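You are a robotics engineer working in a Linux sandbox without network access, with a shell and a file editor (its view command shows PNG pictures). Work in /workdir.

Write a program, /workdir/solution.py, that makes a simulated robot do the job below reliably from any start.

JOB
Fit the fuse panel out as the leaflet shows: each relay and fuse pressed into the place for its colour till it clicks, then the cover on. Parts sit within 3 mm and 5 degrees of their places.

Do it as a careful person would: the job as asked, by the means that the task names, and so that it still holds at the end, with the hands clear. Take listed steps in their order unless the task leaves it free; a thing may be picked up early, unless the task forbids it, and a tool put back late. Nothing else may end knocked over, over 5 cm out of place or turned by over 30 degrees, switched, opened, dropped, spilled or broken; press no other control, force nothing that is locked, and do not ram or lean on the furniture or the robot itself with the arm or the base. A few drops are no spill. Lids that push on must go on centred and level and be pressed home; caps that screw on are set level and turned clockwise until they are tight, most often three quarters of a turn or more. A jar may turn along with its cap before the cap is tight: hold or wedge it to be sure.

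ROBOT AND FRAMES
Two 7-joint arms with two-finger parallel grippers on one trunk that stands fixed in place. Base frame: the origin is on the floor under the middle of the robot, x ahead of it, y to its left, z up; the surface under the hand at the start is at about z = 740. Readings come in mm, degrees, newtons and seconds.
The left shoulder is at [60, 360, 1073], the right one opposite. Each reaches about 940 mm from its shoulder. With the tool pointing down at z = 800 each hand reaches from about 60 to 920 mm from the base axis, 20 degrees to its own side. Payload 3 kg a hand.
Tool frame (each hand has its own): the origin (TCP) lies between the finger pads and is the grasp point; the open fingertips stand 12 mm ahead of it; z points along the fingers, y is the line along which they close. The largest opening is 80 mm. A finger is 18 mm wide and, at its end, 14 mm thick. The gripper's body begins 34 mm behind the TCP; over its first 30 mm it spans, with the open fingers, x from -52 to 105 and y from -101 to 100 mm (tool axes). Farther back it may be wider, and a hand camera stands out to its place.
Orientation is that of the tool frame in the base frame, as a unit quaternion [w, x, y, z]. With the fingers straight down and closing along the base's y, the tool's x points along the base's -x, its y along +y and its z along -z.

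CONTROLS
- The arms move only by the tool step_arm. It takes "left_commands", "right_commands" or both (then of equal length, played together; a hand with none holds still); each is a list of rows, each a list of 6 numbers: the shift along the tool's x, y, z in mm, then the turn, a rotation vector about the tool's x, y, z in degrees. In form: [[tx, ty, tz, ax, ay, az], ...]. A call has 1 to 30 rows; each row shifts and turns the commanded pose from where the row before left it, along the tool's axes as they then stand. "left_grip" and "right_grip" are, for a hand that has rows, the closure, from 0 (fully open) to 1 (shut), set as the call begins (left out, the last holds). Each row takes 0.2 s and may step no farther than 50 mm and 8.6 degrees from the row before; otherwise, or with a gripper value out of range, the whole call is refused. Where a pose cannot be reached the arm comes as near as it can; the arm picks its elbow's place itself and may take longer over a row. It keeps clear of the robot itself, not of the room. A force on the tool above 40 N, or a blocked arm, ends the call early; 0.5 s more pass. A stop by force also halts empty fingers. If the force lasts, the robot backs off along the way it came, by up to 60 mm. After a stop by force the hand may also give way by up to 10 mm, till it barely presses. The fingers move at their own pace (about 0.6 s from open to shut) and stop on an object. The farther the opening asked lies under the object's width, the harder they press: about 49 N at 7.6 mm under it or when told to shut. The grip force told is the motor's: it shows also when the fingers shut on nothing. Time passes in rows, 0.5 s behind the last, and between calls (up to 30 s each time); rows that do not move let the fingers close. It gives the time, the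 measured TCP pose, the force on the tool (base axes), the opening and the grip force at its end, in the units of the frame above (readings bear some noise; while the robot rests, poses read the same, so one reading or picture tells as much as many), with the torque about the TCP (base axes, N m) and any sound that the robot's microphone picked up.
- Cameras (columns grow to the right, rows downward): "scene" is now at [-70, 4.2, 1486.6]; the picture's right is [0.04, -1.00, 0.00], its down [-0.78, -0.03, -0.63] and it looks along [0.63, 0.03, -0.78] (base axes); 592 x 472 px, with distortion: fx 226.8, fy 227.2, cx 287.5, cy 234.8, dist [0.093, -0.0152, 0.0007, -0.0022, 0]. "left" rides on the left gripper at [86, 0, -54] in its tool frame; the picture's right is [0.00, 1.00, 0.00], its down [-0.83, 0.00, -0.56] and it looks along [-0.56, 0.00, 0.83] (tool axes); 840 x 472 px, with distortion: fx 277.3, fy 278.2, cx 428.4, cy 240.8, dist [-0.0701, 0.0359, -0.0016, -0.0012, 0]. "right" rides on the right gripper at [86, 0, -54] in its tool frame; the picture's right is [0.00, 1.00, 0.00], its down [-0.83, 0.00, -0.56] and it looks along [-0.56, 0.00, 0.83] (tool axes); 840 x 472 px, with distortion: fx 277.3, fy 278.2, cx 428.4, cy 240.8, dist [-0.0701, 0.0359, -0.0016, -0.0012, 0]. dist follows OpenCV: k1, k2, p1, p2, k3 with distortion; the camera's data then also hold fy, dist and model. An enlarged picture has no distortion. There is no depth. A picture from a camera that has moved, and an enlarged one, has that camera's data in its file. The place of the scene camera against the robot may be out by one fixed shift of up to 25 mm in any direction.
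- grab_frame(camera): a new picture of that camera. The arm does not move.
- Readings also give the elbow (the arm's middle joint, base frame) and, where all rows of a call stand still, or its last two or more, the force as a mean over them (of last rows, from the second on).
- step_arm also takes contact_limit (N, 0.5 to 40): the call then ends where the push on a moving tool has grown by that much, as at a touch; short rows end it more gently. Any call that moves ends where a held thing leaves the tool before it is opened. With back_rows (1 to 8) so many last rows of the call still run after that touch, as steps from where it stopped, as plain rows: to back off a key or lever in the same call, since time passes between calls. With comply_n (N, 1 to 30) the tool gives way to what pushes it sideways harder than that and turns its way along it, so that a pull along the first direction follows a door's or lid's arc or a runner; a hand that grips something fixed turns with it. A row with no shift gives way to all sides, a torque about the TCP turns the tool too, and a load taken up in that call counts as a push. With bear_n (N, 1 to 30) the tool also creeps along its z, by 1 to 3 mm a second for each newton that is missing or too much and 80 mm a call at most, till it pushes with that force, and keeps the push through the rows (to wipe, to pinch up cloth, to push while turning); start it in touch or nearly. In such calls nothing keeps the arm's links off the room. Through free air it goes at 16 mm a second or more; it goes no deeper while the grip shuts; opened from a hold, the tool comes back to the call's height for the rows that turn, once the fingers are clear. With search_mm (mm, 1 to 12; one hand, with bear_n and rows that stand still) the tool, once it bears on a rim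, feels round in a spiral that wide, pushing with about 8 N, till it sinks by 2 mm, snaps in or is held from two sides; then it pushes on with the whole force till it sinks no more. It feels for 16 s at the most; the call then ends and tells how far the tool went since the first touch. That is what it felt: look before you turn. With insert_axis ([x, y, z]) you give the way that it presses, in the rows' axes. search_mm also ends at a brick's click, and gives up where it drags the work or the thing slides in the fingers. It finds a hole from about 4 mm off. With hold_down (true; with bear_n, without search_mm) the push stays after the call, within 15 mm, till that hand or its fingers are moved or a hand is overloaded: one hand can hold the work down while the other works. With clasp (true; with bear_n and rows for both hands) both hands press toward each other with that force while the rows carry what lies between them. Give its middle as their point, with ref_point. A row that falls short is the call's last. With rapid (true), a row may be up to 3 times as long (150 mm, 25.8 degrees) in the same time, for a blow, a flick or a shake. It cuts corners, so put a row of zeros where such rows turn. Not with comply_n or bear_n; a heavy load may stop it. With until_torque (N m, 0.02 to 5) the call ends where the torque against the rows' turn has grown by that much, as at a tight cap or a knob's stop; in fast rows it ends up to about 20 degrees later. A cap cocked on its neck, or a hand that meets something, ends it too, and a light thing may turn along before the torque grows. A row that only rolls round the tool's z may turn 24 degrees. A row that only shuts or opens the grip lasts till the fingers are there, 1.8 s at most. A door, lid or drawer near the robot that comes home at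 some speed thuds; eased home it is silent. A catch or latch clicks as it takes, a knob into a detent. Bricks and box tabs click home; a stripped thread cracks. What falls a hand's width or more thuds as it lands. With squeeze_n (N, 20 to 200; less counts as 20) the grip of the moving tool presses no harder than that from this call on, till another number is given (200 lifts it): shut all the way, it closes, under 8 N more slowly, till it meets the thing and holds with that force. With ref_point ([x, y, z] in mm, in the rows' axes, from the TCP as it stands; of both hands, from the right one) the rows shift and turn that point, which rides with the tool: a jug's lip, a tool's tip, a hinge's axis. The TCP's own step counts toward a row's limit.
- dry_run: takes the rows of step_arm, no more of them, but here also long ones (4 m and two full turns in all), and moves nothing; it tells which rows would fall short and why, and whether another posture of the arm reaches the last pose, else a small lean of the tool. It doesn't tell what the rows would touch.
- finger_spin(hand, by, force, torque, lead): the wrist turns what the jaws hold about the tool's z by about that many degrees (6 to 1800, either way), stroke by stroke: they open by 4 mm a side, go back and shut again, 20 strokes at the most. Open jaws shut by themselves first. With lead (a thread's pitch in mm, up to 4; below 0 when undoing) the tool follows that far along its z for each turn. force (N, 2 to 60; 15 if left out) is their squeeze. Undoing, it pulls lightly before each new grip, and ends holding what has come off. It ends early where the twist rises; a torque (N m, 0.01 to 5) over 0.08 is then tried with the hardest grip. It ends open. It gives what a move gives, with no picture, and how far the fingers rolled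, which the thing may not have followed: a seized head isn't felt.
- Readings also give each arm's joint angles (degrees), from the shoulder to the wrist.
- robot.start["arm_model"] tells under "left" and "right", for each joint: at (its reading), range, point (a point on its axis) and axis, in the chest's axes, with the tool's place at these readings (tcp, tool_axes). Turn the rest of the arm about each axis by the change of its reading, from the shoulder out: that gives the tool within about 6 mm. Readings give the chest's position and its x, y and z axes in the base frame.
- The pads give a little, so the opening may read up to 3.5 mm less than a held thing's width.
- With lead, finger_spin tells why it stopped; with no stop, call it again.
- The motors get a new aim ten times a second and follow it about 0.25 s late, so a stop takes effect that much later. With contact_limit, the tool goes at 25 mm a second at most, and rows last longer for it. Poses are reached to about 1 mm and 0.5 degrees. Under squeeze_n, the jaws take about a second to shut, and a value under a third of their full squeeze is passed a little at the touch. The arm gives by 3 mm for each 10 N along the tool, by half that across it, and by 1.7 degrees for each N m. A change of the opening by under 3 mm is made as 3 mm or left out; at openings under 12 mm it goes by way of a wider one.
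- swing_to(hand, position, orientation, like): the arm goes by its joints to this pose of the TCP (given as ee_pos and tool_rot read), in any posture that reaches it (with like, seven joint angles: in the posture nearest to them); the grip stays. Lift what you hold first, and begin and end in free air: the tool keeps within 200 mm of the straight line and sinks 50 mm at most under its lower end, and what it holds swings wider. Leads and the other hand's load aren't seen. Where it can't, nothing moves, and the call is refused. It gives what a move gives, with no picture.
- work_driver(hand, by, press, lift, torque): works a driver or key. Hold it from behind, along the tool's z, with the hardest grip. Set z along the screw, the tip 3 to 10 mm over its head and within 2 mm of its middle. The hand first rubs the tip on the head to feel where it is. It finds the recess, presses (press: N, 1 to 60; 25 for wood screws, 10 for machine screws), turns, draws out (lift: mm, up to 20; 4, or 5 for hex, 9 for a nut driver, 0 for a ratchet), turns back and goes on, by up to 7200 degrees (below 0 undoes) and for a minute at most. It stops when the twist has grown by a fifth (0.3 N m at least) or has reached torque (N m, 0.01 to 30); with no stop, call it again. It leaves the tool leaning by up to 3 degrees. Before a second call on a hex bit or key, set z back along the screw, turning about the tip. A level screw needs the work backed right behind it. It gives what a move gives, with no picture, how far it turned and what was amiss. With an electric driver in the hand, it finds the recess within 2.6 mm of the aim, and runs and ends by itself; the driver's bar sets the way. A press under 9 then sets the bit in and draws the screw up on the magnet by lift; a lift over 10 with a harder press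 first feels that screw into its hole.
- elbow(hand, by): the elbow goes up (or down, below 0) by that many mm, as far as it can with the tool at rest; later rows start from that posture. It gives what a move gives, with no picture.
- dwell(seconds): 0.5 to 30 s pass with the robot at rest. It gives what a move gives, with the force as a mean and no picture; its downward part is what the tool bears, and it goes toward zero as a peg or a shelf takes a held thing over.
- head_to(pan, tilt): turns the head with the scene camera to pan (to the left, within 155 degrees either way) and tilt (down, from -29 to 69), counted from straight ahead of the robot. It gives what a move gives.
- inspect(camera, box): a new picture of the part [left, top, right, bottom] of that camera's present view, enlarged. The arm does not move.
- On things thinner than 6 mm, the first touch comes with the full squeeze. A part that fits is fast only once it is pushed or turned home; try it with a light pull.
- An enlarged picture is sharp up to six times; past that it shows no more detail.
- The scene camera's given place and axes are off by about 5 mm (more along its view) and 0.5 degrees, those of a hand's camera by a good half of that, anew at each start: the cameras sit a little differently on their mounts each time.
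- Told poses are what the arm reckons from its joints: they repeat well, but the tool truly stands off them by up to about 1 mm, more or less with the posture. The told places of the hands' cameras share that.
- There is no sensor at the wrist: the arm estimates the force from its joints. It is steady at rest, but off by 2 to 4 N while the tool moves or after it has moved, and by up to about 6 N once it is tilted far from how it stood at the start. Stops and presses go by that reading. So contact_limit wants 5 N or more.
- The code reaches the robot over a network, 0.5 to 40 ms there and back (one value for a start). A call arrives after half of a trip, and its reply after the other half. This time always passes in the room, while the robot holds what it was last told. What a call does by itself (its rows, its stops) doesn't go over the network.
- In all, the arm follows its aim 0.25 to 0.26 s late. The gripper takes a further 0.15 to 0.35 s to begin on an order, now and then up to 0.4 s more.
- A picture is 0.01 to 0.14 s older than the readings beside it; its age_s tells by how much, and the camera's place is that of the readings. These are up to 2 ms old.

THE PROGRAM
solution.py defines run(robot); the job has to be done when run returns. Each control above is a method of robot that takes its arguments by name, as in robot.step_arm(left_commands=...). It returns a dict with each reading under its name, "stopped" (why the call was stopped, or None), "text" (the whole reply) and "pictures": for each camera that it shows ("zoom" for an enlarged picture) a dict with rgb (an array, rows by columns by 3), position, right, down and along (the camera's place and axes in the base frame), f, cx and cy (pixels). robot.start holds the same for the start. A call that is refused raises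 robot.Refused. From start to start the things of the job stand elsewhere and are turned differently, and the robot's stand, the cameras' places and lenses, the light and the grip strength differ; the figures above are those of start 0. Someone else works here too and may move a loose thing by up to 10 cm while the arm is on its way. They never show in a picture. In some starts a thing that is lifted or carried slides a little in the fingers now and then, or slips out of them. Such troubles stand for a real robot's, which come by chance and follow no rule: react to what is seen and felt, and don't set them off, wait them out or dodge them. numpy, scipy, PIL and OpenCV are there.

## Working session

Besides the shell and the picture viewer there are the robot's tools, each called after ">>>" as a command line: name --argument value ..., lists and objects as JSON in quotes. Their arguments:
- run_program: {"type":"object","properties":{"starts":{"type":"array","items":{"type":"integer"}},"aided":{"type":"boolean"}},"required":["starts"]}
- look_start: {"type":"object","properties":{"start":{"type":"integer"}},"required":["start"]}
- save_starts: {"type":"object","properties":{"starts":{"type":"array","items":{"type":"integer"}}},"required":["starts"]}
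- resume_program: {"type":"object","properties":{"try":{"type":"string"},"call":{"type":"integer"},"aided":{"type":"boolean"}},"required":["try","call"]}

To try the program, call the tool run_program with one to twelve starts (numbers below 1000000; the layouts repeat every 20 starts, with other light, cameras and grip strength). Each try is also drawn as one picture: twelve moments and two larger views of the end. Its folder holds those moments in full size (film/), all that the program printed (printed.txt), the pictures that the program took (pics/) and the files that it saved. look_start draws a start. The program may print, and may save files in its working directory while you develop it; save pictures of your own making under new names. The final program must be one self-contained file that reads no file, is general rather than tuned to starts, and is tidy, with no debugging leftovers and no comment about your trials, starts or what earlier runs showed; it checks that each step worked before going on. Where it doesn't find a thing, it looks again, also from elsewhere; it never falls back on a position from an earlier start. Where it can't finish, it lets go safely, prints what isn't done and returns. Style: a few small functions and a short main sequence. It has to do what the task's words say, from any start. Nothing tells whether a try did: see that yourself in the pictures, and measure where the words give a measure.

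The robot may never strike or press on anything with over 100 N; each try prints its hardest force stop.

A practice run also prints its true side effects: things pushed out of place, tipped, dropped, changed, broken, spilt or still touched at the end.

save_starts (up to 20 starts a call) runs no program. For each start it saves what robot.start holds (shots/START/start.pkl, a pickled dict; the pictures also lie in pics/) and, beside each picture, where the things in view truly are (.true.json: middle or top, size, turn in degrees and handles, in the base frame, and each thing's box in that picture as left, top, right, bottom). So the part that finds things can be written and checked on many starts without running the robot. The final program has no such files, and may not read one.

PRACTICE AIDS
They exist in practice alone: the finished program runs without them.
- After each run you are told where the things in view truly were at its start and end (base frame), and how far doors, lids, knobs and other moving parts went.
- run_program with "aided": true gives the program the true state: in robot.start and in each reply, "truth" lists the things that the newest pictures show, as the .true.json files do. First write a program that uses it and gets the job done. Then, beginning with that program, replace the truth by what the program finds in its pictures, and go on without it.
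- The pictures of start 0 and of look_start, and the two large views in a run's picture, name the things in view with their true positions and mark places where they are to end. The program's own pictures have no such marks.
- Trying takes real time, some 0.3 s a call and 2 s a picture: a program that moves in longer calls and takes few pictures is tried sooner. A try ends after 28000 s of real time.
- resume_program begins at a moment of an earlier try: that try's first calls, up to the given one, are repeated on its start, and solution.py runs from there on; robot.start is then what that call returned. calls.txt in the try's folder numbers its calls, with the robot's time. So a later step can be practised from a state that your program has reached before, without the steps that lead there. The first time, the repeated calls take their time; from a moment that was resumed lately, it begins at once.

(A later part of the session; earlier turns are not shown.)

```bash
cd /workdir && ls && cat build && wc -l src/*.py && cat src/a_geom.py src/b_models.py
```

```text
S.py
__pycache__
build
cal.pkl
calib2.py
calib3.py
calib_cover.py
calib_panel.py
calib_part.py
calib_part2.py
calib_part3.py
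col.py
dev.py
ed.py
finger.pkl
lib0.py
mont.py
old
pics
pl.py
runs
shots
show.py
solution.py
src
start0
t_any.py
t_big.py
t_col.py
t_cov.py
t_cov2.py
t_cov3.py
t_h.py
t_hb.py
t_hb2.py
t_hb3.py
t_held.py
t_held2.py
t_held3.py
t_hh.py
t_map.py
t_parts.py
t_plan.py
t_show.py
t_sv.py
v
x_cover.txt
z_dev.txt
#!/bin/bash
cd /workdir; cat src/*.py > solution.py; [ "$1" = dev ] && cat z_dev.txt >> solution.py; python -m py_compile solution.py && wc -l solution.py
  255 src/a_geom.py
   76 src/b_models.py
  304 src/c_vision.py
  142 src/d_arm.py
  140 src/e_plan.py
  377 src/f_job.py
 1294 total
"""Fits out a fuse panel as its leaflet shows, and puts the cover on.

One hand takes each part off the bench and passes it to the other, which then holds it by its head,
sights it onto its socket and presses it in. Things are located by fitting their edges to pictures
from the hand cameras. Poses are 4 x 4 matrices in the base frame; units are mm, degrees and newtons.
"""
import itertools
from collections import namedtuple
from contextlib import suppress

import cv2
import numpy as np
from numpy.linalg import inv, norm
from scipy.spatial.transform import Rotation

X, Y, Z = np.eye(3)


# ---------------------------------------------------------------- poses

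def shift(*xyz):
    pose = np.eye(4)
    pose[:3, 3] = np.ravel(xyz)
    return pose


def turn(degrees):
    """The pose that turns by a rotation vector."""
    pose = np.eye(4)
    pose[:3, :3] = Rotation.from_rotvec(np.array(degrees, float), degrees=True).as_matrix()
    return pose


def frame(x, z):
    """The pose at the origin that has these x and z axes."""
    pose = np.eye(4)
    pose[:3, :3] = np.transpose([x, np.cross(z, x), z])
    return pose


def place_of(pose):
    return pose[:3, 3]


def rotation_of(pose):
    return Rotation.from_matrix(pose[:3, :3]).as_rotvec(degrees=True)


def apply(pose, points):
    return np.asarray(points, float) @ pose[:3, :3].T + place_of(pose)


def nudge(pose, step):
    """The pose shifted by step[:3] and turned about its own origin by step[3:], in base axes."""
    return shift(place_of(pose) + step[:3]) @ turn(step[3:]) @ shift(-place_of(pose)) @ pose


def distance(a, b):
    return norm(place_of(a) - place_of(b))


def angle(a, b):
    return norm(rotation_of(inv(a) @ b))


def heading(vector):
    return np.degrees(np.arctan2(vector[1], vector[0]))


def wrapped(degrees):
    return (degrees + 180) % 360 - 180


# ---------------------------------------------------------------- boxes

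Body = namedtuple('Body', 'pose boxes')


def box(size, centre=(0, 0, 0)):
    """A box as its lowest and highest corner."""
    return np.array(centre, float) + np.outer([-0.5, 0.5], size)


def corners(block):
    return np.array(list(itertools.product(*np.transpose(block))))


def box_edges(block):
    return [(a, b) for a, b in itertools.combinations(corners(block), 2) if np.count_nonzero(a != b) == 1]


def ring(size, centre):
    """The four edges of a level rectangle, anticlockwise from above."""
    points = centre + np.array([(-1, -1, 0), (1, -1, 0), (1, 1, 0), (-1, 1, 0)]) * np.r_[size[:2], 0] / 2
    return list(zip(points, np.roll(points, -1, axis=0)))


def hidden(points, eye, bodies):
    """Which points the bodies hide from the eye."""
    result = np.zeros(len(points), bool)
    for pose, boxes in bodies:
        back, boxes = inv(pose), np.array(boxes)
        starts = apply(back, points)[:, None]
        rays = apply(back, eye) - starts + 1e-9
        low, high = (boxes[:, 0] + 0.15 - starts) / rays, (boxes[:, 1] - 0.15 - starts) / rays
        enter, leave = np.minimum(low, high).max(2), np.maximum(low, high).min(2)
        result |= ((leave > np.maximum(enter, 0)) & (enter < 1)).any(1)
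    return result


def clearance(body, others):
    """The least gap between a body and the others, by separating axes; below zero where they overlap."""
    least, own = np.inf, np.array(body.boxes)
    for other in others:
        pose, boxes = inv(body.pose) @ other.pose, np.array(other.boxes)
        sides = pose[:3, :3].T
        axes = np.vstack([np.eye(3), sides, np.cross(np.eye(3)[:, None], sides).reshape(9, 3)])
        lengths = norm(axes, axis=1)
        axes = axes[lengths > 0.01] / lengths[lengths > 0.01, None]
        between = np.abs((apply(pose, boxes.mean(1)) - own.mean(1)[:, None]) @ axes.T)
        extents = np.diff(own, axis=1) @ np.abs(axes.T) + np.diff(boxes, axis=1)[:, 0] @ np.abs(sides @ axes.T)
        least = min(least, (between - extents / 2).max(2).min())
    return least


# ---------------------------------------------------------------- fitting shapes to pictures

Fit = namedtuple('Fit', 'pose score evidence')


class Shape:
    """The straight edges of a thing, as points to look for in pictures, and the boxes that it fills.

    With lit_side, each edge runs so that its brighter side lies to the left in the picture.
    """

    def __init__(self, edges, boxes, spacing, lit_side=False):
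        points, directions = [], []
        for a, b in np.array(edges, float):
            count = int(round(norm((b - a) / spacing)))
            points += [a + (b - a) * (i + 1) / (count + 1) for i in range(count)]
            directions += [(b - a) / norm(b - a)] * count
        self.points, self.directions = np.array(points), np.array(directions)
        self.boxes, self.lit_side = np.array(boxes), lit_side


class View:
    """An enlarged picture with its camera's pose, and the bodies known to stand in front of it."""

    def __init__(self, picture, camera, screens=()):
        self.rgb = cv2.GaussianBlur(picture['rgb'].astype(np.float32), (0, 0), 0.9)
        self.eye, self.axes = place_of(camera), camera[:3, :3].T
        self.f, self.centre = picture['f'], np.array([picture['cx'], picture['cy']])
        self.size = np.array(self.rgb.shape[1::-1])
        self.screens = list(screens)
        pixels = self.rgb[::4, ::4].reshape(-1, 3)
        self.grey = np.median(pixels[pixels.mean(1) > 0.6 * np.percentile(pixels.mean(1), 75)], axis=0)

    def project(self, points):
        local = (points - self.eye) @ self.axes.T
        return local[..., :2] / np.maximum(local[..., 2:], 1) * self.f + self.centre

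    def at_height(self, pixels, z):
        rays = (np.asarray(pixels, float) - self.centre) / self.f @ self.axes[:2] + self.axes[2]
        return self.eye + rays * (z - self.eye[2]) / np.minimum(rays[..., 2:], -1e-3)

    def scale(self, point):
        """Pixels per mm at a point."""
        return self.f / max((point - self.eye) @ self.axes[2], 1)

    def shows(self, points, margin=3):
        pixels = self.project(points)
        inside = np.all((pixels > margin) & (pixels < self.size - margin), axis=1)
        return inside & ~hidden(points, self.eye, self.screens)

    def sample(self, pixels):
        return cv2.remap(self.rgb, pixels.astype(np.float32), None, cv2.INTER_LINEAR, borderMode=cv2.BORDER_REPLICATE)


def find_edges(view, shape, pose, reach):
    """Looks across each visible edge of the shape, up to reach mm away, for the edge in the picture.

    Returns the shape's points, their normals in the picture, the pixel offsets and the edges' contrasts.
    """
    points = apply(pose, shape.points)
    seen = view.shows(points) & ~hidden(points, view.eye, [Body(pose, shape.boxes)])
    if not seen.any():
        return np.zeros((0, 3)), np.zeros((0, 2)), np.zeros(0), np.zeros(0)
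    points = points[seen]
    pixels = view.project(points)
    along = view.project(points + shape.directions[seen] @ pose[:3, :3].T) - pixels
    along /= norm(along, axis=1, keepdims=True) + 1e-9
    normals = along[:, ::-1] * [1, -1]
    half = int(np.clip(reach * view.scale(place_of(pose)), 2, 50))
    steps = np.arange(-half - 2, half + 3)
    lines = pixels[:, None] + steps[:, None] * normals[:, None]
    profile = sum(view.sample(lines + side * along[:, None]) for side in (-1.5, 0, 1.5)) / 3
    change = profile[:, 2:] - profile[:, :-2]
    contrast = np.maximum(change.mean(2), 0) if shape.lit_side else np.sqrt((change ** 2).mean(2))
    inner = contrast[:, 1:-1]
    peaks = inner * (inner >= contrast[:, :-2]) * (inner >= contrast[:, 2:])
    best = np.argmax(np.sqrt(peaks) * np.exp(-(steps[2:-2] / half) ** 2 / 1.5), axis=1)
    before, peak, after = (contrast[np.arange(len(best)), best + i] for i in range(3))
    offsets = best - half + np.clip((before - after) / (2 * (before - 2 * peak + after) - 1e-6), -0.5, 0.5)
    return points, normals, offsets, peaks[np.arange(len(best)), best]


def fit_step(views, shape, pose, guess, freedom, reach):
    """Moves the pose toward the edges within reach; returns it with how well each edge point agrees."""
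    slopes, misses, weights = [], [], []
    for view in views:
        points, normals, offsets, contrast = find_edges(view, shape, pose, reach)
        levers = np.radians(points - place_of(pose))
        moves = [axis + 0 * levers for axis in np.eye(3)] + [np.cross(axis, levers) for axis in np.eye(3)]
        slopes.append(((view.project(points + moves) - view.project(points)) * normals).sum(2).T)
        misses.append(offsets)
        weights.append(np.clip(contrast / 8 - 0.4, 0, 1))
    slopes, misses, weights = np.vstack(slopes) * freedom, np.concatenate(misses), np.concatenate(weights)
    if len(misses) < 12:
        return pose, np.zeros(1)
    tolerance = max(0.35 * reach * views[0].scale(place_of(pose)), 0.8)
    drift = np.r_[place_of(pose) - place_of(guess), rotation_of(pose @ inv(guess))] / freedom
    step = np.zeros(6)
    for _ in range(5):
        trust = weights / (1 + ((misses - slopes @ step) / tolerance) ** 2) ** 2
        weighted = slopes.T * trust / (3 * tolerance ** 2)
        step = np.linalg.solve(weighted @ slopes + np.eye(6), weighted @ misses - drift)
    return nudge(pose, step * freedom), weights * np.exp(-((misses - slopes @ step) / (1.5 * tolerance)) ** 2)


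def fit(views, shape, guesses, freedom, reaches):
    """Finds the pose near one of the guesses at which a shape's edges lie on those in the views.

    freedom tells how far a guess may be off along x, y, z (mm) and about them (degrees). The search
    narrows through the reaches, dropping the worst guesses on the way.
    """
    tries, freedom = [(guess, None, guess) for guess in guesses], np.maximum(freedom, 1e-3)
    for count, reach in enumerate(reaches):
        tries = [(*fit_step(views, shape, pose, guess, freedom, reach), guess) for pose, _, guess in tries]
        tries.sort(key=lambda attempt: -attempt[1].mean() * attempt[1].sum())
        if count > 0:
            tries = tries[:max(6, len(tries) * 2 // 3)]
    pose, agreement, _ = tries[0]
    return Fit(pose, agreement.mean(), agreement.mean() * agreement.sum())


def best_of(fits, least_score):
    """The pose with the most evidence among the fits that are good enough, or None."""
    good = [found for found in fits if found.score > least_score]
    return max(good, key=lambda found: found.evidence).pose if good else None


def around(pose, step, axes=(X, Y)):
    """The pose, and the poses a step away from it along the axes."""
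    return [pose] + [shift(side * step * axis) @ pose for axis in axes for side in (-1, 1)]


# ---------------------------------------------------------------- the hands and the things of the job

DOWN = frame(-X, -Z)
CAMERA = shift(86, 0, -54) @ turn(-34.24 * Y) @ frame(Y, Z)
LENS_F, LENS_CENTRE, PICTURE_SIZE = 277.5, np.array([428.4, 240.8]), np.array([840, 472])
FINGER_EDGES = np.array([[(8.36, 9.56, 10.84), (8.56, 9.46, -5.1)], [(8.29, 8.08, -5.76), (-9.16, 8.07, -5.78)],
                         [(7.77, 9.33, 10.54), (4.7, 0.21, 12.76)], [(-9.75, 8.17, -5.1), (-10.43, 0.29, -4.54)]])
FINGER_BOXES = np.array([[(-9.5, 0, -6), (9.5, 15.5, 12.5)], [(-11, 4, -20), (11, 24, -6)],
                         [(-11, 12, -34), (11, 30, -20)]])
PALM_BOXES = np.array([[(-24, -101, -110), (24, 101, -34)], [(-52, -20, -110), (-24, 20, -45)],
                       [(24, -24, -110), (105, 24, -37)], [(-60, -60, -260), (60, 60, -100)]])


def both_fingers(points, gap):
    """Edges or boxes of one finger, measured from its pad, for both fingers at this opening."""
    points = points + gap / 2 * Y
    return np.concatenate([points, points * [1, -1, 1]])


def fingers(pose, gap):
    return Body(pose, np.sort(both_fingers(FINGER_BOXES, gap), axis=1))


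def hand(pose, gap):
    return Body(pose, np.concatenate([fingers(pose, gap).boxes, PALM_BOXES]))


class Kind:
    """A kind of part. Its origin is the middle of its case; x is its width, y its thickness, z along its pins."""

    def __init__(self, name, size, chamfer, pin, pin_places, rim, row, pitch, count):
        self.name, self.size = name, np.array(size)
        self.tip = size[2] / 2 + pin[2]
        case, ends = box(self.size - 2 * chamfer * Z), self.size - 2 * chamfer * (X + Y)
        pins = [box(pin, (x, y, self.tip - pin[2] / 2)) for x, y in pin_places]
        pin_edges = [edge for block in pins for edge in box_edges(block)]
        chamfers = ring(ends, size[2] / 2 * Z) + ring(ends, -size[2] / 2 * Z)
        self.rough = Shape(box_edges(box(self.size - 0.6)) + pin_edges, [box(self.size - 0.6)] + pins, 3.5)
        self.shape = Shape(box_edges(case) + chamfers + pin_edges, [case, box(ends)] + pins, 2)
        self.end_on = Shape(box_edges(case) + chamfers + pin_edges, self.shape.boxes, np.array([3, size[1] / 15, 3]))
        self.rim = rim
        self.sockets = [np.array([row, ((count - 1) / 2 - i) * pitch, 0]) for i in range(count)]


RELAY = Kind('relay', (28, 22, 26), 1, (2.9, 0.8, 10.4), [(x, y) for x in (-7.5, 7.5) for y in (-4.1, 4.1)],
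             rim=(35.25, 29.22), row=28, pitch=50, count=4)
FUSE = Kind('fuse', (29, 9, 22), 0.7, (7.9, 0.8, 12), [(-8.1, 0), (8.1, 0)],
            rim=(36.35, 16.04), row=-22, pitch=29, count=7)

# The panel's origin is its middle, level with the sockets' rims; the relays' row lies toward its x.
PANEL_HEIGHT, SOCKET_DEPTH, LEDGE_DEPTH = 36, 6, 12.5
PANEL = Shape([edge for kind in (RELAY, FUSE) for socket in kind.sockets for edge in ring(kind.rim, socket)],
              [box((115, 219, 22), -25 * Z), box((110, 214, 14), -7 * Z), box((98, 262, 4), -34 * Z)]
              + [box((10, 10, 4), (x, y, -30)) for x in (-40, 40) for y in (-121, 121)], 4, lit_side=True)
BENCH = np.array([(-370, -630), (340, 630)])

# The cover's origin is the middle of its handle, which runs along x.
COVER_HEIGHT, HANDLE, LID = 48, box((55, 13, 17)), box((220.5, 116.5, 39), -28.5 * Z)
COVER = Shape(box_edges(HANDLE) + ring(LID[1] - LID[0], -9 * Z), [HANDLE, LID], 4)
STRIP_HEIGHT = 19

# The leaflet's origin is the middle of its lower edge; x runs up the page and y to the left.
LEAFLET_FOOT, LEAFLET_LEAN = 4.4, turn(-60 * Y)
LEAFLET = Shape(ring((297, 420), 148.5 * X), [box((302, 422, 12), (146, 0, -6))], 8, lit_side=True)
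DRAWING_MIDDLE, DRAWING_SCALE = np.array([64, -125.6, 0]), 0.521

HUES = {'red': 2, 'orange': 28, 'yellow': 52, 'green': 137, 'teal': 183, 'blue': 222, 'purple': 268}

Part = namedtuple('Part', 'colour kind pose')
Slot = namedtuple('Slot', 'colour kind socket')


def body_of(part):
    return Body(part.pose, part.kind.shape.boxes)
```

```bash
cd /workdir && cat src/c_vision.py
```

```text
# ---------------------------------------------------------------- finding things in pictures

COLOURS = [*HUES, 'white']
WARM = [COLOURS.index('orange'), COLOURS.index('yellow')]
FLAT, ON_SIDE, ON_HEAD, UPRIGHT = frame(Y, X), frame(Z, X), frame(X, Z), DOWN
PLAN_CORNER, PLAN_SIZE = np.array([0, -900]), (1300, 1800)


def toned(view, rgb=None):
    """The picture's colours, or samples of them, in units of the bench's grey; glare stays white."""
    return np.minimum((view.rgb if rgb is None else rgb) / view.grey, 255 / view.grey.max())


def lookalikes(colour):
    """The labels that a colour may get: glare makes orange look yellow."""
    return WARM if COLOURS.index(colour) in WARM else [COLOURS.index(colour)]


def colour_labels(rgb, white=1.08):
    """For each pixel its index in COLOURS, or -1."""
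    hue, saturation, value = cv2.split(cv2.cvtColor(rgb.astype(np.float32), cv2.COLOR_RGB2HSV))
    nearest = np.argmin([np.abs(wrapped(hue - known)) for known in HUES.values()], axis=0)
    coloured = (saturation > 0.14) & (saturation * value > 0.19)
    return np.where(coloured, nearest, np.where(value > white, COLOURS.index('white'), -1))


def morph(mask, operation, width):
    disc = cv2.getStructuringElement(cv2.MORPH_ELLIPSE, (width, width))
    return cv2.morphologyEx(mask.astype(np.uint8), operation, disc)


def silhouette(view, bodies):
    mask = np.zeros(view.rgb.shape[:2], np.uint8)
    for pose, boxes in bodies:
        for block in boxes:
            pixels = view.project(apply(pose, corners(block)))
            cv2.fillConvexPoly(mask, cv2.convexHull(pixels.round().astype(np.int32)), 1)
    return mask > 0


def footprints(views, masks, heights, width):
    """Outlines on the bench of the things, at least so wide, that fill the masks between two heights."""
    plan = np.zeros(PLAN_SIZE[::-1], np.uint8)
    for view, mask in zip(views, masks):
        pixels = np.float32([(0, 0), (1, 0), (1, 1), (0, 1)] * view.size)
        warps = [cv2.getPerspectiveTransform(pixels, np.float32(view.at_height(pixels, z)[:, :2] - PLAN_CORNER))
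                 for z in heights]
        plan |= np.min([cv2.warpPerspective(mask.astype(np.uint8), warp, PLAN_SIZE) for warp in warps], axis=0)
    cv2.drawContours(plan, cv2.findContours(plan, cv2.RETR_EXTERNAL, cv2.CHAIN_APPROX_SIMPLE)[0], -1, 1, cv2.FILLED)
    found = cv2.findContours(morph(plan, cv2.MORPH_OPEN, width), cv2.RETR_EXTERNAL, cv2.CHAIN_APPROX_SIMPLE)[0]
    return [np.float32(outline[:, 0] + PLAN_CORNER) for outline in found]


def rectangle(outline, z):
    """Pose, length and width of the rectangle round an outline; x runs along its length."""
    middle, sides, yaw = cv2.minAreaRect(outline)
    return shift(*middle, z) @ turn((yaw + 90 * (sides[1] > sides[0])) * Z), max(sides), min(sides)


def find_panel(view, table):
    dark = morph(toned(view).mean(2) < 0.6, cv2.MORPH_CLOSE, 5)
    fits = []
    for outline in footprints([view], [dark], (table, table + 22), 81):
        pose, length, width = rectangle(outline, table + PANEL_HEIGHT)
        if 190 < length < 260 and 95 < width < 150:
            guesses = [guess for yaw in (-90, 90) for guess in around(pose @ turn(yaw * Z), 5)]
            fits.append(fit([view], PANEL, guesses, [8, 8, 8, 0, 0, 3], [8, 6, 4, 3, 2, 2]))
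    return best_of(fits, 0.55)


def find_leaflet(views, table):
    fits = []
    for outline in footprints(views, [toned(view).mean(2) > 1.15 for view in views], [table + LEAFLET_FOOT], 41):
        left, right = (np.r_[outline[np.argmin(outline @ (1, -0.6 * side))], table + LEAFLET_FOOT] for side in (1, -1))
        if 300 < norm(left - right) < 520:
            along = (left - right) / norm(left - right)
            middles = [(left + right) / 2, left - 200 * along, right + 200 * along]
            guesses = [guess for middle in middles
                       for guess in around(shift(middle) @ turn((heading(along) - 90) * Z) @ LEAFLET_LEAN, 10)]
            fits.append(fit(views, LEAFLET, guesses, [15, 15, 1, 0, 0, 5], [16, 12, 8, 5, 3, 3]))
    return best_of(fits, 0.4)


def read_leaflet(view, leaflet):
    """The slots in working order, with the colours that the drawing from above gives them; None if unclear."""
    places = [(kind, socket) for kind in (RELAY, FUSE) for socket in kind.sockets]
    marks = DRAWING_MIDDLE + DRAWING_SCALE * np.array([socket for _, socket in places])
    patch = np.array([(x, y, 0) for x in (-4, -2, 0, 2, 4) for y in (-1, 0, 1)])
    paper = np.median(view.sample(view.project(apply(leaflet, DRAWING_MIDDLE - 40 * X + 5 * patch[None]))), axis=1)
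    slips = [(x, y, 0) for x in range(-6, 7, 2) for y in range(-5, 6)]
    samples = [view.sample(view.project(apply(leaflet, marks[:, None] + patch + slip))) / paper for slip in slips]
    clearest = max(samples, key=lambda rgb: np.ptp(rgb, axis=2).mean())
    labels = colour_labels(1.5 * np.median(clearest, axis=1)[None], white=1.0)[0]
    if (labels < 0).any() or not view.shows(apply(leaflet, marks)).all():
        return None
    return [Slot(COLOURS[label], *place) for label, place in zip(labels, places)]


def find_strips(views, table):
    """The wooden strips, as bodies to keep clear of."""
    wood = [np.isin(colour_labels(toned(view)), WARM) for view in views]
    found = [rectangle(outline, table + STRIP_HEIGHT / 2) for outline in footprints(views, wood, (table, table + 14), 43)]
    return [Body(pose, [box((length - 2, width - 1, STRIP_HEIGHT))]) for pose, length, width in found if width < 75]


def find_cover(views, table, others):
    dark = [(toned(view).mean(2) < 0.5) & ~silhouette(view, others) for view in views]
    fits = []
    for outline in footprints(views, dark, (table + COVER_HEIGHT - 6, table + COVER_HEIGHT + 6), 9):
        pose, length, width = rectangle(outline, table + COVER_HEIGHT)
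        if 45 < length < 75 and width < 28:
            fits.append(fit(views, COVER, around(pose, 3), [4, 4, 1, 0, 0, 5], [6, 4, 3, 2, 2]))
    return best_of(fits, 0.33)


def resting(kind, face, place, floor, yaws):
    """Poses of a part that rests with this face on a floor."""
    depth = min(apply(face, corners(block))[:, 2].min() for block in kind.shape.boxes)
    return [shift(*place[:2], floor - depth) @ turn(yaw * Z) @ face for yaw in yaws]


def by_colour(found, view, colour, kind):
    """A fit of a part, marked down where its upper face lacks the colour."""
    points = apply(found.pose, np.array(list(itertools.product((-0.42, -0.15, 0.15, 0.42), repeat=3))) * kind.size)
    upper = points[np.argsort(-points[:, 2])[:16]]
    share = np.isin(colour_labels(toned(view, view.sample(view.project(upper[None])))), lookalikes(colour)).mean()
    return Fit(found.pose, found.score * share, found.evidence * share)


def patches(mask, scale):
    """The middle pixels of those patches in a mask that are about as large as a part."""
    depth = cv2.distanceTransform(morph(mask, cv2.MORPH_CLOSE, 3), cv2.DIST_L2, 5)
    depth = cv2.GaussianBlur(depth, (0, 0), 2 * scale)
    while depth.max() > 3 * scale:
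        _, deepest, _, pixel = cv2.minMaxLoc(depth)
        cv2.circle(depth, pixel, int(deepest + 12 * scale), 0, cv2.FILLED)
        if deepest < 20 * scale:
            yield pixel


def sightings(view, scene):
    """For each patch with the colour of a part: the colour, the kind and the patch's place.

    A white patch counts only beside brass pins, and a wood-coloured one only off the strips.
    """
    scale = view.f / (view.eye[2] - scene.table)
    labels = np.where(silhouette(view, view.screens), -1, colour_labels(toned(view)))
    warm = np.isin(labels, WARM)
    brass = warm > morph(morph(warm, cv2.MORPH_OPEN, int(12 * scale)), cv2.MORPH_DILATE, int(6 * scale))
    from_brass = cv2.distanceTransform(1 - morph(brass, cv2.MORPH_OPEN, 2), cv2.DIST_L2, 5) / scale
    labels[warm & silhouette(view, scene.strips)] = -1
    for colour, kind in {slot.colour: slot.kind for slot in scene.slots}.items():
        for pixel in patches(labels == COLOURS.index(colour), scale):
            places = (view.at_height(pixel, z) for z in np.arange(scene.table + 80, scene.table, -2))
            place = next(at for at in places if at[2] < scene.floor_at(at) + 0.8 * kind.size[1])
            if scene.on_bench(place) and (colour != 'white' or from_brass[pixel[::-1]] < 30):
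                yield colour, kind, place


def rough_fit(view, colour, kind, place, floor):
    """Fits a part to a patch of its colour, lying flat or else on any face."""
    fits = []
    for face in (FLAT, ON_SIDE, ON_HEAD, UPRIGHT):
        height = resting(kind, face, place, floor, [0])[0][2, 3] + 3
        guesses = resting(kind, face, view.at_height(view.project(place), height), floor, range(0, 360, 20))
        fits.append(by_colour(fit([view], kind.rough, guesses, [6, 6, 1.5, 4, 4, 15], [8, 6, 4, 3, 2, 2]),
                              view, colour, kind))
        if fits[-1].score > 0.7:
            break
    return max(fits, key=lambda found: found.score * found.evidence)


def face_up(part):
    """A part is the same after half a turn about its pins: of both poses, the one with y upward."""
    return part if part.pose[2, 1] > 0 else part._replace(pose=part.pose @ turn(180 * Z))


def find_parts(views, scene):
    """The loose parts: for each colour the clearest finds, as many as there are slots left for them."""
    finds = []
    for view in views:
        for colour, kind, place in sightings(view, scene):
            known = any(score > 0.6 and norm(place_of(part.pose) - place) < 14 for part, score in finds)
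            if not known and view.shows(place[None], 20)[0]:
                found = rough_fit(view, colour, kind, place, scene.floor_at(place))
                finds.append((face_up(Part(colour, kind, found.pose)), found.score))
    parts, wanted = [], [lookalikes(slot.colour) for slot in scene.open_slots()]
    for part, score in sorted(finds, key=lambda find: -find[1]):
        new = all(distance(part.pose, other.pose) > 17 for other in parts)
        if score > 0.25 and new and lookalikes(part.colour) in wanted:
            parts.append(part)
            wanted.remove(lookalikes(part.colour))
    return parts


def close_fit(views, kind, guesses, freedom):
    """Fits a part's plain outline first, then its whole shape with the chamfers."""
    pose = fit(views, kind.rough, guesses, freedom, [7, 5, 4, 3, 2, 2, 1.5]).pose
    return fit(views, kind.shape, around(pose, 1.2, (X, Y, Z)), freedom, [2, 1.2, 0.8, 0.5, 0.5])


def fit_lying(view, part, floor):
    """The part's pose if a close view shows it lying flat about where it was seen, else None."""
    yaws = heading(part.pose[:, 2]) + np.arange(0, 360, 90)
    guesses = [guess for pose in resting(part.kind, FLAT, place_of(part.pose), floor, yaws) for guess in around(pose, 3)]
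    found = close_fit([view], part.kind, guesses, [4, 4, 0.7, 0.7, 0.7, 8])
    return best_of([by_colour(found, view, part.colour, part.kind)], 0.66)


def patch_middle(views, part):
    """Where the rays meet that go through the patch of a part's colour in each view."""
    across = []
    for view in views:
        expected = view.project(place_of(part.pose))
        mask = np.isin(colour_labels(toned(view)), lookalikes(part.colour)) & ~silhouette(view, view.screens)
        mask = morph(mask, cv2.MORPH_OPEN, int(4 * view.scale(place_of(part.pose))))
        pixel = min(cv2.connectedComponentsWithStats(mask)[3][1:], key=lambda at: norm(at - expected), default=expected)
        ray = view.at_height(pixel, 0) - view.eye
        across.append(np.eye(3) - np.outer(ray, ray) / (ray @ ray))
    return np.linalg.solve(sum(across), sum(each @ view.eye for each, view in zip(across, views)))


def fit_anyhow(views, part):
    """The part's pose, however it leans or stands, from two close views; None if it is not there."""
    places = [place_of(part.pose) + 2 * Z, patch_middle(views, part)]
    places = places[:1 + (3 < norm(places[1] - places[0]) < 45)]
    leans = [turn(16 * np.array([np.cos(way), np.sin(way), 0])) for way in np.arange(5) * 0.4 * np.pi]
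    fits = []
    for place, face in itertools.product(places, (FLAT, ON_SIDE, ON_HEAD, UPRIGHT)):
        guesses = [shift(place) @ turn(yaw * Z) @ lean @ face for yaw in range(0, 360, 20) for lean in leans]
        found = close_fit(views, part.kind, guesses, [6, 6, 6, 15, 15, 15])
        fits.append(by_colour(found, views[0], part.colour, part.kind))
    return best_of(fits, 0.3)


def fit_held(views, shape, expected):
    """A held thing's pose from views in the tool frame, or None. It may have slid or swung between the pads."""
    guesses = [nudge(expected, np.array([x, 0, z, 0, swing, 0]))
               for x, z, swing in itertools.product(range(-6, 7, 3), range(-3, 10, 3), range(-16, 17, 8))]
    fits = [fit(views, shape, [guess], [4, 0.7, 4, 0.7, 6, 0.7], [3, 2, 1.2, 0.8, 0.5, 0.5]) for guess in guesses]
    best = max(fits, key=lambda found: found.score - distance(found.pose, expected) / 100 - angle(found.pose, expected) / 500)
    return best.pose if best.score > 0.42 else None


def true_colour(view, part):
    """Tells a part's colour from its lookalikes, by the pixels of its case that are free of glare."""
    case = silhouette(view, [Body(part.pose, [box(part.kind.size - 1.5)])]) & ~silhouette(view, view.screens)
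    labels = colour_labels(toned(view))[case & (view.rgb.max(2) < 248)]
    votes = {label: np.sum(labels == label) for label in lookalikes(part.colour)}
    return COLOURS[max(votes, key=votes.get)] if max(votes.values()) > 50 else part.colour


def calibrated_camera(picture, gap):
    """The camera's pose in the tool frame, from a picture of the fingers; None if they are unclear."""
    pads = Shape(both_fingers(FINGER_EDGES, gap), [box((1, 1, 1), -100 * Z)], 1)
    guesses = [shift(step) for step in itertools.product((-4, 0, 4), repeat=3)]
    found = fit([View(picture, CAMERA)], pads, guesses, [5, 5, 5, 0.3, 0.3, 0.3], [5, 3, 2, 1, 0.6, 0.4])
    return inv(found.pose) @ CAMERA if found.score > 0.7 else None


class Scene:
    """What is known about the bench."""

    def __init__(self):
        self.panel = self.leaflet = self.cover = None
        self.slots, self.strips, self.loose, self.seated = [], [], [], {}

    @property
    def table(self):
        return self.panel[2, 3] - PANEL_HEIGHT

    @property
    def cover_seat(self):
        return self.panel @ shift((COVER_HEIGHT - LEDGE_DEPTH) * Z) @ turn(90 * Z)

    def open_slots(self):
        return [slot for number, slot in enumerate(self.slots) if number not in self.seated]

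    def seat(self, slot):
        """A slot's part as it sits when it is home."""
        middle = slot.socket + (slot.kind.size[2] / 2 - SOCKET_DEPTH) * Z
        return Part(slot.colour, slot.kind, self.panel @ shift(middle) @ DOWN)

    def on_bench(self, place):
        offset = (place - place_of(self.panel))[:2]
        return all(BENCH[0] < offset) and all(offset < BENCH[1])

    def floor_at(self, place):
        """The height of the bench, or of what stands on it, at a place."""
        tops = [self.table]
        lids = [] if self.cover is None else [Body(self.cover, [LID])]
        for pose, boxes in [Body(self.panel, PANEL.boxes), *self.strips, *lids]:
            local = apply(inv(pose), place)[:2]
            tops += [pose[2, 3] + high[2] for low, high in boxes if all(low[:2] < local) and all(local < high[:2])]
        return max(tops)

    def obstacles(self, but=None):
        """Everything that stands on the bench, but for one loose part or the cover."""
        bodies = [Body(self.panel, PANEL.boxes), *self.strips]
        bodies += [body_of(part) for part in [*self.loose, *self.seated.values()] if part is not but]
        return bodies + [Body(pose, shape.boxes) for pose, shape in ((self.leaflet, LEAFLET), (self.cover, COVER))
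                         if pose is not None and pose is not but]
```

```bash
cd /workdir && cat src/d_arm.py src/e_plan.py
```

```text
# ---------------------------------------------------------------- the arms

class Trouble(Exception):
    """A step did not work; looking again and trying anew may help."""


class Arm:
    """One arm with its gripper and camera. Both arms share the latest readings."""

    FLANGE, WRIST, STRETCH, ROLL_RANGE = 207, 88, 708, (-203, 113)
    PARK_JOINTS = [-16, -30, -2, 158, -1, 52, -17]

    def __init__(self, robot, readings, name):
        self.robot, self.readings, self.name = robot, readings, name
        self.side = 1 if name == 'left' else -1
        self.shoulder = np.add(readings['chest position'], readings['arm_model'][name]['point'][0])
        self.park = shift(400, 470 * self.side, 1010) @ DOWN
        self.aim, self.camera = self.pose, CAMERA
        self.other = None
        self.haven = None  # where the hand may set down what it holds

    @property
    def pose(self):
        rotation = Rotation.from_quat(np.roll(self.readings[self.name + '_tool_rot'], -1))
        return shift(self.readings[self.name + '_ee_pos']) @ turn(rotation.as_rotvec(degrees=True))

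    @property
    def gap(self):
        return self.readings[self.name + '_finger_gap']

    @property
    def force(self):
        return np.array(self.readings[self.name + '_wrist_force'])

    @property
    def clicked(self):
        return 'snap' in self.readings['text'] or 'click' in self.readings['text']

    def wrist(self, pose):
        """For a tool pose, how far the wrist would be from the shoulder, and the last joint's angle."""
        x, z = pose[:3, 0], pose[:3, 2]
        flange = place_of(pose) - self.FLANGE * z - self.shoulder
        outward = flange - (flange @ z) * z
        outward /= norm(outward)
        roll = self.side * np.degrees(np.arctan2(np.cross(outward, x) @ z, -outward @ x))
        return norm(flange - self.WRIST * outward), wrapped(roll + 45) - 45

    def reaches(self, pose):
        stretch, roll = self.wrist(pose)
        return 260 < stretch < self.STRETCH and self.ROLL_RANGE[0] < roll < self.ROLL_RANGE[1] \
            and self.side * pose[1, 3] > -220

    def between(self, start, goal, step):
        """Poses along a straight line, rolling the way round that the last joint allows."""
        axis = np.cross(start[:3, 2], goal[:3, 2])
        lean = axis / (norm(axis) + 1e-9) * np.degrees(np.arctan2(norm(axis), start[:3, 2] @ goal[:3, 2]))
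        twist = rotation_of(inv(turn(lean) @ start) @ goal)[2]
        twist += 360 * round((self.side * (self.wrist(start)[1] - self.wrist(goal)[1]) - twist) / 360)
        count = int(max(distance(start, goal) / step, np.hypot(norm(lean), twist) / min(step / 5, 8))) + 1
        whole = np.r_[place_of(goal) - place_of(start), lean]
        return [nudge(start, whole * share) @ turn(twist * share * Z) for share in np.arange(1, count + 1) / count]

    def play(self, poses, step=45, opening=None, **options):
        """Moves through the poses in straight lines. Returns why the move was stopped, or None."""
        path = [self.aim]
        for pose in poses:
            path += self.between(path[-1], pose, step)
        steps = [inv(a) @ b for a, b in zip(path, path[1:])]
        rows = [np.r_[place_of(each), rotation_of(each)].round(4).tolist() for each in steps]
        if opening is not None:
            options[self.name + '_grip'] = float(1 - opening / 80)
        for first in range(0, len(rows), 30):
            self.readings.update(self.robot.step_arm(**{self.name + '_commands': rows[first:first + 30]}, **options))
            if self.readings['stopped']:
                self.aim = self.pose
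                return self.readings['stopped']
        self.aim = path[-1]
        return None

    def move(self, *poses, **options):
        """A move through free air, which has to arrive."""
        for route in (poses, poses[-1:], poses[-1:]):
            if self.play(route, **options):
                raise Trouble(f"the {self.name} arm was stopped: {self.readings['stopped']}")
            if distance(self.pose, self.aim) < 1.6 and angle(self.pose, self.aim) < 1:
                return
            self.aim = self.pose
        if distance(self.pose, poses[-1]) > 4 or angle(self.pose, poses[-1]) > 3:
            raise Trouble(f'the {self.name} arm fell short of its aim')

    def grip(self, opening):
        self.play([self.aim], opening=opening)

    @property
    def parked(self):
        return distance(self.pose, self.park) < 5

    def rest(self):
        """Parks the hand at its own side, and brings the elbow back up if it has wandered."""
        self.move(self.park)
        if max(abs(self.readings[self.name + '_joint angles'][joint]) for joint in (2, 4)) > 25:
            self.readings.update(self.robot.swing_to(hand=self.name, position=place_of(self.park).tolist(),
                                                     orientation=[0, 0, 1, 0], like=self.PARK_JOINTS))

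    def picture(self, target, radius):
        """An enlarged picture of what lies within a radius of a point."""
        local = apply(inv(self.pose @ self.camera), target)
        half = np.clip(LENS_F * radius / local[2], 40, 230) * PICTURE_SIZE / PICTURE_SIZE[1]
        middle = np.clip(LENS_CENTRE + LENS_F * local[:2] / local[2], half, PICTURE_SIZE - half)
        window = np.r_[middle - half, middle + half].astype(int).tolist()
        return self.robot.inspect(camera=self.name, box=window)['pictures']['zoom']

    def view(self, target, radius, screens=()):
        return View(self.picture(target, radius), self.pose @ self.camera, [fingers(self.pose, self.gap), *screens])

    def own_view(self, target, radius):
        """A view in the tool frame, of a point given in it."""
        return View(self.picture(apply(self.pose, target), radius), self.camera, [fingers(np.eye(4), self.gap + 1)])

    def viewpoint(self, target, height, back):
        """The tool pose that puts the camera at a height over the target, as far back from it as need be."""
        for setback in range(back, back + 400, 20):
            tool = DOWN @ turn((22 - np.degrees(np.arctan2(setback, height))) * Y)
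            tool = shift(target + height * Z - setback * X - apply(tool, place_of(CAMERA))) @ tool
            if self.wrist(tool)[0] < self.STRETCH - 30:
                break
        return tool

    def view_from(self, target, height, radius, back=0, screens=()):
        self.move(self.viewpoint(target, height, back), opening=80)
        return self.view(target, radius, screens)

    def calibrate(self):
        """Finds where the camera sits on its mount, from its view of the fingers."""
        for opening in (30, 42, 22, 36):
            self.grip(opening)
            camera = calibrated_camera(self.picture(place_of(self.pose), 26), self.gap)
            if camera is not None:
                self.camera = camera
                return


# ---------------------------------------------------------------- choosing grasps

FINGERTIP = 12.5
Grasp = namedtuple('Grasp', 'cost purpose arm pose width opening', defaults=[80])

# In a part's frame, the tool pose that holds it by its head, in line with its pins.
HEAD_GRIP = shift(-FINGERTIP * Z)


def side_grip(kind):
    """In a part's frame, the tool pose that holds it across its width and leaves its head free."""
    return shift(0, 10 if kind is FUSE else 8.5, 7.5) @ frame(Z, -Y)


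def lowest(body):
    return min(apply(body.pose, corners(block))[:, 2].min() for block in body.boxes)


def pinches(pose, extent, top, depths, skews=(0,)):
    """Tool poses that close along a level axis of a thing from above: (cost, axis, pose, width) for each.

    extent is the thing's bounding box, depths tell how far under the top the fingertips may go, and skews
    by how many degrees the fingers may be turned off the axis.
    """
    for axis, skew in itertools.product(np.flatnonzero(np.abs(pose[2, :3]) < 0.55), skews):
        closing = apply(turn(skew * Z), pose[:3, axis])
        down = closing[2] * closing - Z
        down /= norm(down)
        spread = (apply(pose, corners(extent)) - place_of(pose)) @ closing
        middle = place_of(pose) + spread.mean() * closing
        for side, lean, depth, aside in itertools.product((1, -1), range(-44, 45, 11), depths, (0, -6, 6)):
            upright = shift(middle + (top - middle[2]) / down[2] * down) @ frame(np.cross(side * closing, down), down)
            overhang = FINGERTIP * np.cos(np.radians(lean)) + 9.5 * abs(np.sin(np.radians(lean)))
            cost = abs(lean) / 5 + abs(aside) / 2 + (depths[0] - depth) + (skew != 0) * (20 + abs(aside))
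            yield cost, axis, upright @ shift(aside, 0, depth - overhang) @ turn(lean * Y), np.ptp(spread)


def strain(arm, pose):
    """A cost for stretching far or reaching across."""
    return max(arm.wrist(pose)[0] - 670, 0) / 6 + max(-arm.side * pose[1, 3], 0) / 40


def best_grasp(grasps, obstacles, table, suits=lambda grasp: True):
    """The grasp that costs least once reach and room are counted in, with the opening that suits it; or None."""
    best = None
    for grasp in sorted(grasps, key=lambda grasp: grasp.cost):
        cost, _, arm, pose, width, _ = grasp
        if best and cost >= best.cost:
            break
        if pose[2, 2] > -0.65 or not arm.reaches(pose) or lowest(hand(pose, width)) < table + 0.5:
            continue
        room, opening = max((min(clearance(hand(pose, width + 2 * play), obstacles), play - 1), width + 2 * play)
                            for play in (6, 4, 2.5))
        cost += strain(arm, pose) + 1.5 * (5 - room) ** 2
        if room > -0.5 and (not best or cost < best.cost) and suits(grasp):
            best = grasp._replace(cost=cost, opening=opening)
    return best


def direct_grasps(fitters, part):
    """Grasps by which one of the fitters can press the part in, or its other arm can pass the part to it."""
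    for arm in fitters:
        for way_round in (0, 180):
            yield Grasp(0, 'press', arm, part.pose @ turn(way_round * Z) @ HEAD_GRIP, part.kind.size[1])
        for cost, offset in ((0, 0 * Y), (3, 2 * Y), (6, -3 * Z)):
            yield Grasp(cost, 'pass', arm.other, part.pose @ shift(offset) @ side_grip(part.kind), part.kind.size[0])


def moving_grasps(arms, part):
    """Grasps that serve only to lay the part down elsewhere."""
    kind = part.kind
    extent = box(kind.size) + np.outer([0, 1], (kind.tip - kind.size[2] / 2) * Z)
    height = kind.size[np.argmax(np.abs(part.pose[2, :3]))]
    depths = min(height - 2, 17) * np.array([1, 0.7])
    for cost, axis, tool, width in pinches(part.pose, extent, part.pose[2, 3] + height / 2, depths, (0, -22, 22, 45)):
        yield from (Grasp(10 + cost + 8 * (axis == 2), 'move', arm, tool, width) for arm in arms)


def choose_grasp(arms, fitters, part, scene):
    def suits(grasp):
        return grasp.purpose != 'move' or laid_flat(grasp, part) is not None

    obstacles = scene.obstacles(but=part)
    obstacles = [body for body in obstacles if clearance(Body(shift(place_of(part.pose)), [box((330, 330, 600))]), [body]) < 0]
    return best_grasp([*direct_grasps(fitters, part), *moving_grasps(arms, part)], obstacles, scene.table, suits)


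def laid_flat(grasp, part):
    """The tool pose that lays a grasped part on a floor through the origin, as flat as the hand allows; or None."""
    held = inv(grasp.pose) @ part.pose
    face = FLAT if held[2, 1] < 0 else FLAT @ turn(180 * Z)
    for lean in (0, 15, -15, 30, -30):
        tool = face @ inv(nudge(held, np.r_[0, 0, 0, lean * Y]))
        part_low, hand_low = lowest(Body(tool @ held, part.kind.shape.boxes)), lowest(hand(tool, grasp.width + 8))
        if hand_low > part_low - 2.5:
            return shift((1.5 - min(part_low, hand_low)) * Z) @ tool
    return None


def free_spots(arm, scene, obstacles):
    """Clear places on the bench before the panel, the handiest first."""
    spots = [np.array([x, y, scene.table]) for x in np.arange(scene.panel[0, 3] - 130, 300, -35)
             for y in range(-420, 421, 35)]
    spots.sort(key=lambda spot: norm(spot[:2] - (450, 130 * arm.side)))
    return (spot for spot in spots if scene.on_bench(spot - 40 * X)
            and clearance(Body(shift(spot), [box((90, 90, 200))]), obstacles) > 0)


def laying_place(grasp, fitters, part, scene):
    """Where to let go of a grasped part so that it can be passed on: the tool's pose, and the part as it will lie."""
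    arm, tool, obstacles = grasp.arm, laid_flat(grasp, part), scene.obstacles(but=part)
    for spot, yaw in itertools.product(free_spots(arm, scene, obstacles), (180, 150, 210, 120, 240, 90, 270, 60, 300, 0)):
        place = shift(spot) @ turn(yaw * Z)
        lying = part._replace(pose=place @ shift(part.kind.size[1] / 2 * Z) @ FLAT)
        if arm.reaches(place @ tool) and clearance(hand(place @ tool, grasp.width + 12), obstacles) > 6 \
                and best_grasp(direct_grasps(fitters, lying), obstacles, scene.table):
            return place @ tool, lying
    raise Trouble('there is no room to lay a part down')


def cover_grasps(arms, scene, seat):
    """Grasps on the cover's handle by which it can be brought to this seat."""
    for cost, axis, tool, width in pinches(scene.cover, HANDLE, scene.cover[2, 3] + HANDLE[1, 2], (15.5,)):
        last = seat @ inv(scene.cover) @ tool
        for arm in arms:
            if arm.reaches(last) and clearance(hand(last, width), [Body(scene.leaflet, LEAFLET.boxes)]) > 5:
                twist = abs(arm.wrist(last)[1] - arm.wrist(tool)[1])
                yield Grasp(cost + 6 * (axis == 0) + strain(arm, last) + twist / 90, 'cover', arm, tool, width + 1)


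def choose_cover_grasp(arms, scene):
    """The best grasp on the cover, and the cover's seat for the way round that suits it."""
    obstacles = [*scene.obstacles(but=scene.cover), Body(scene.cover, [LID])]
    seats = [scene.cover_seat @ turn(yaw * Z) for yaw in (0, 180)]
    options = [(best_grasp(cover_grasps(arms, scene, seat), obstacles, scene.table), seat) for seat in seats]
    if not any(grasp for grasp, _ in options):
        raise Trouble('no grasp fits the cover')
    return min(options, key=lambda option: option[0].cost if option[0] else np.inf)
```

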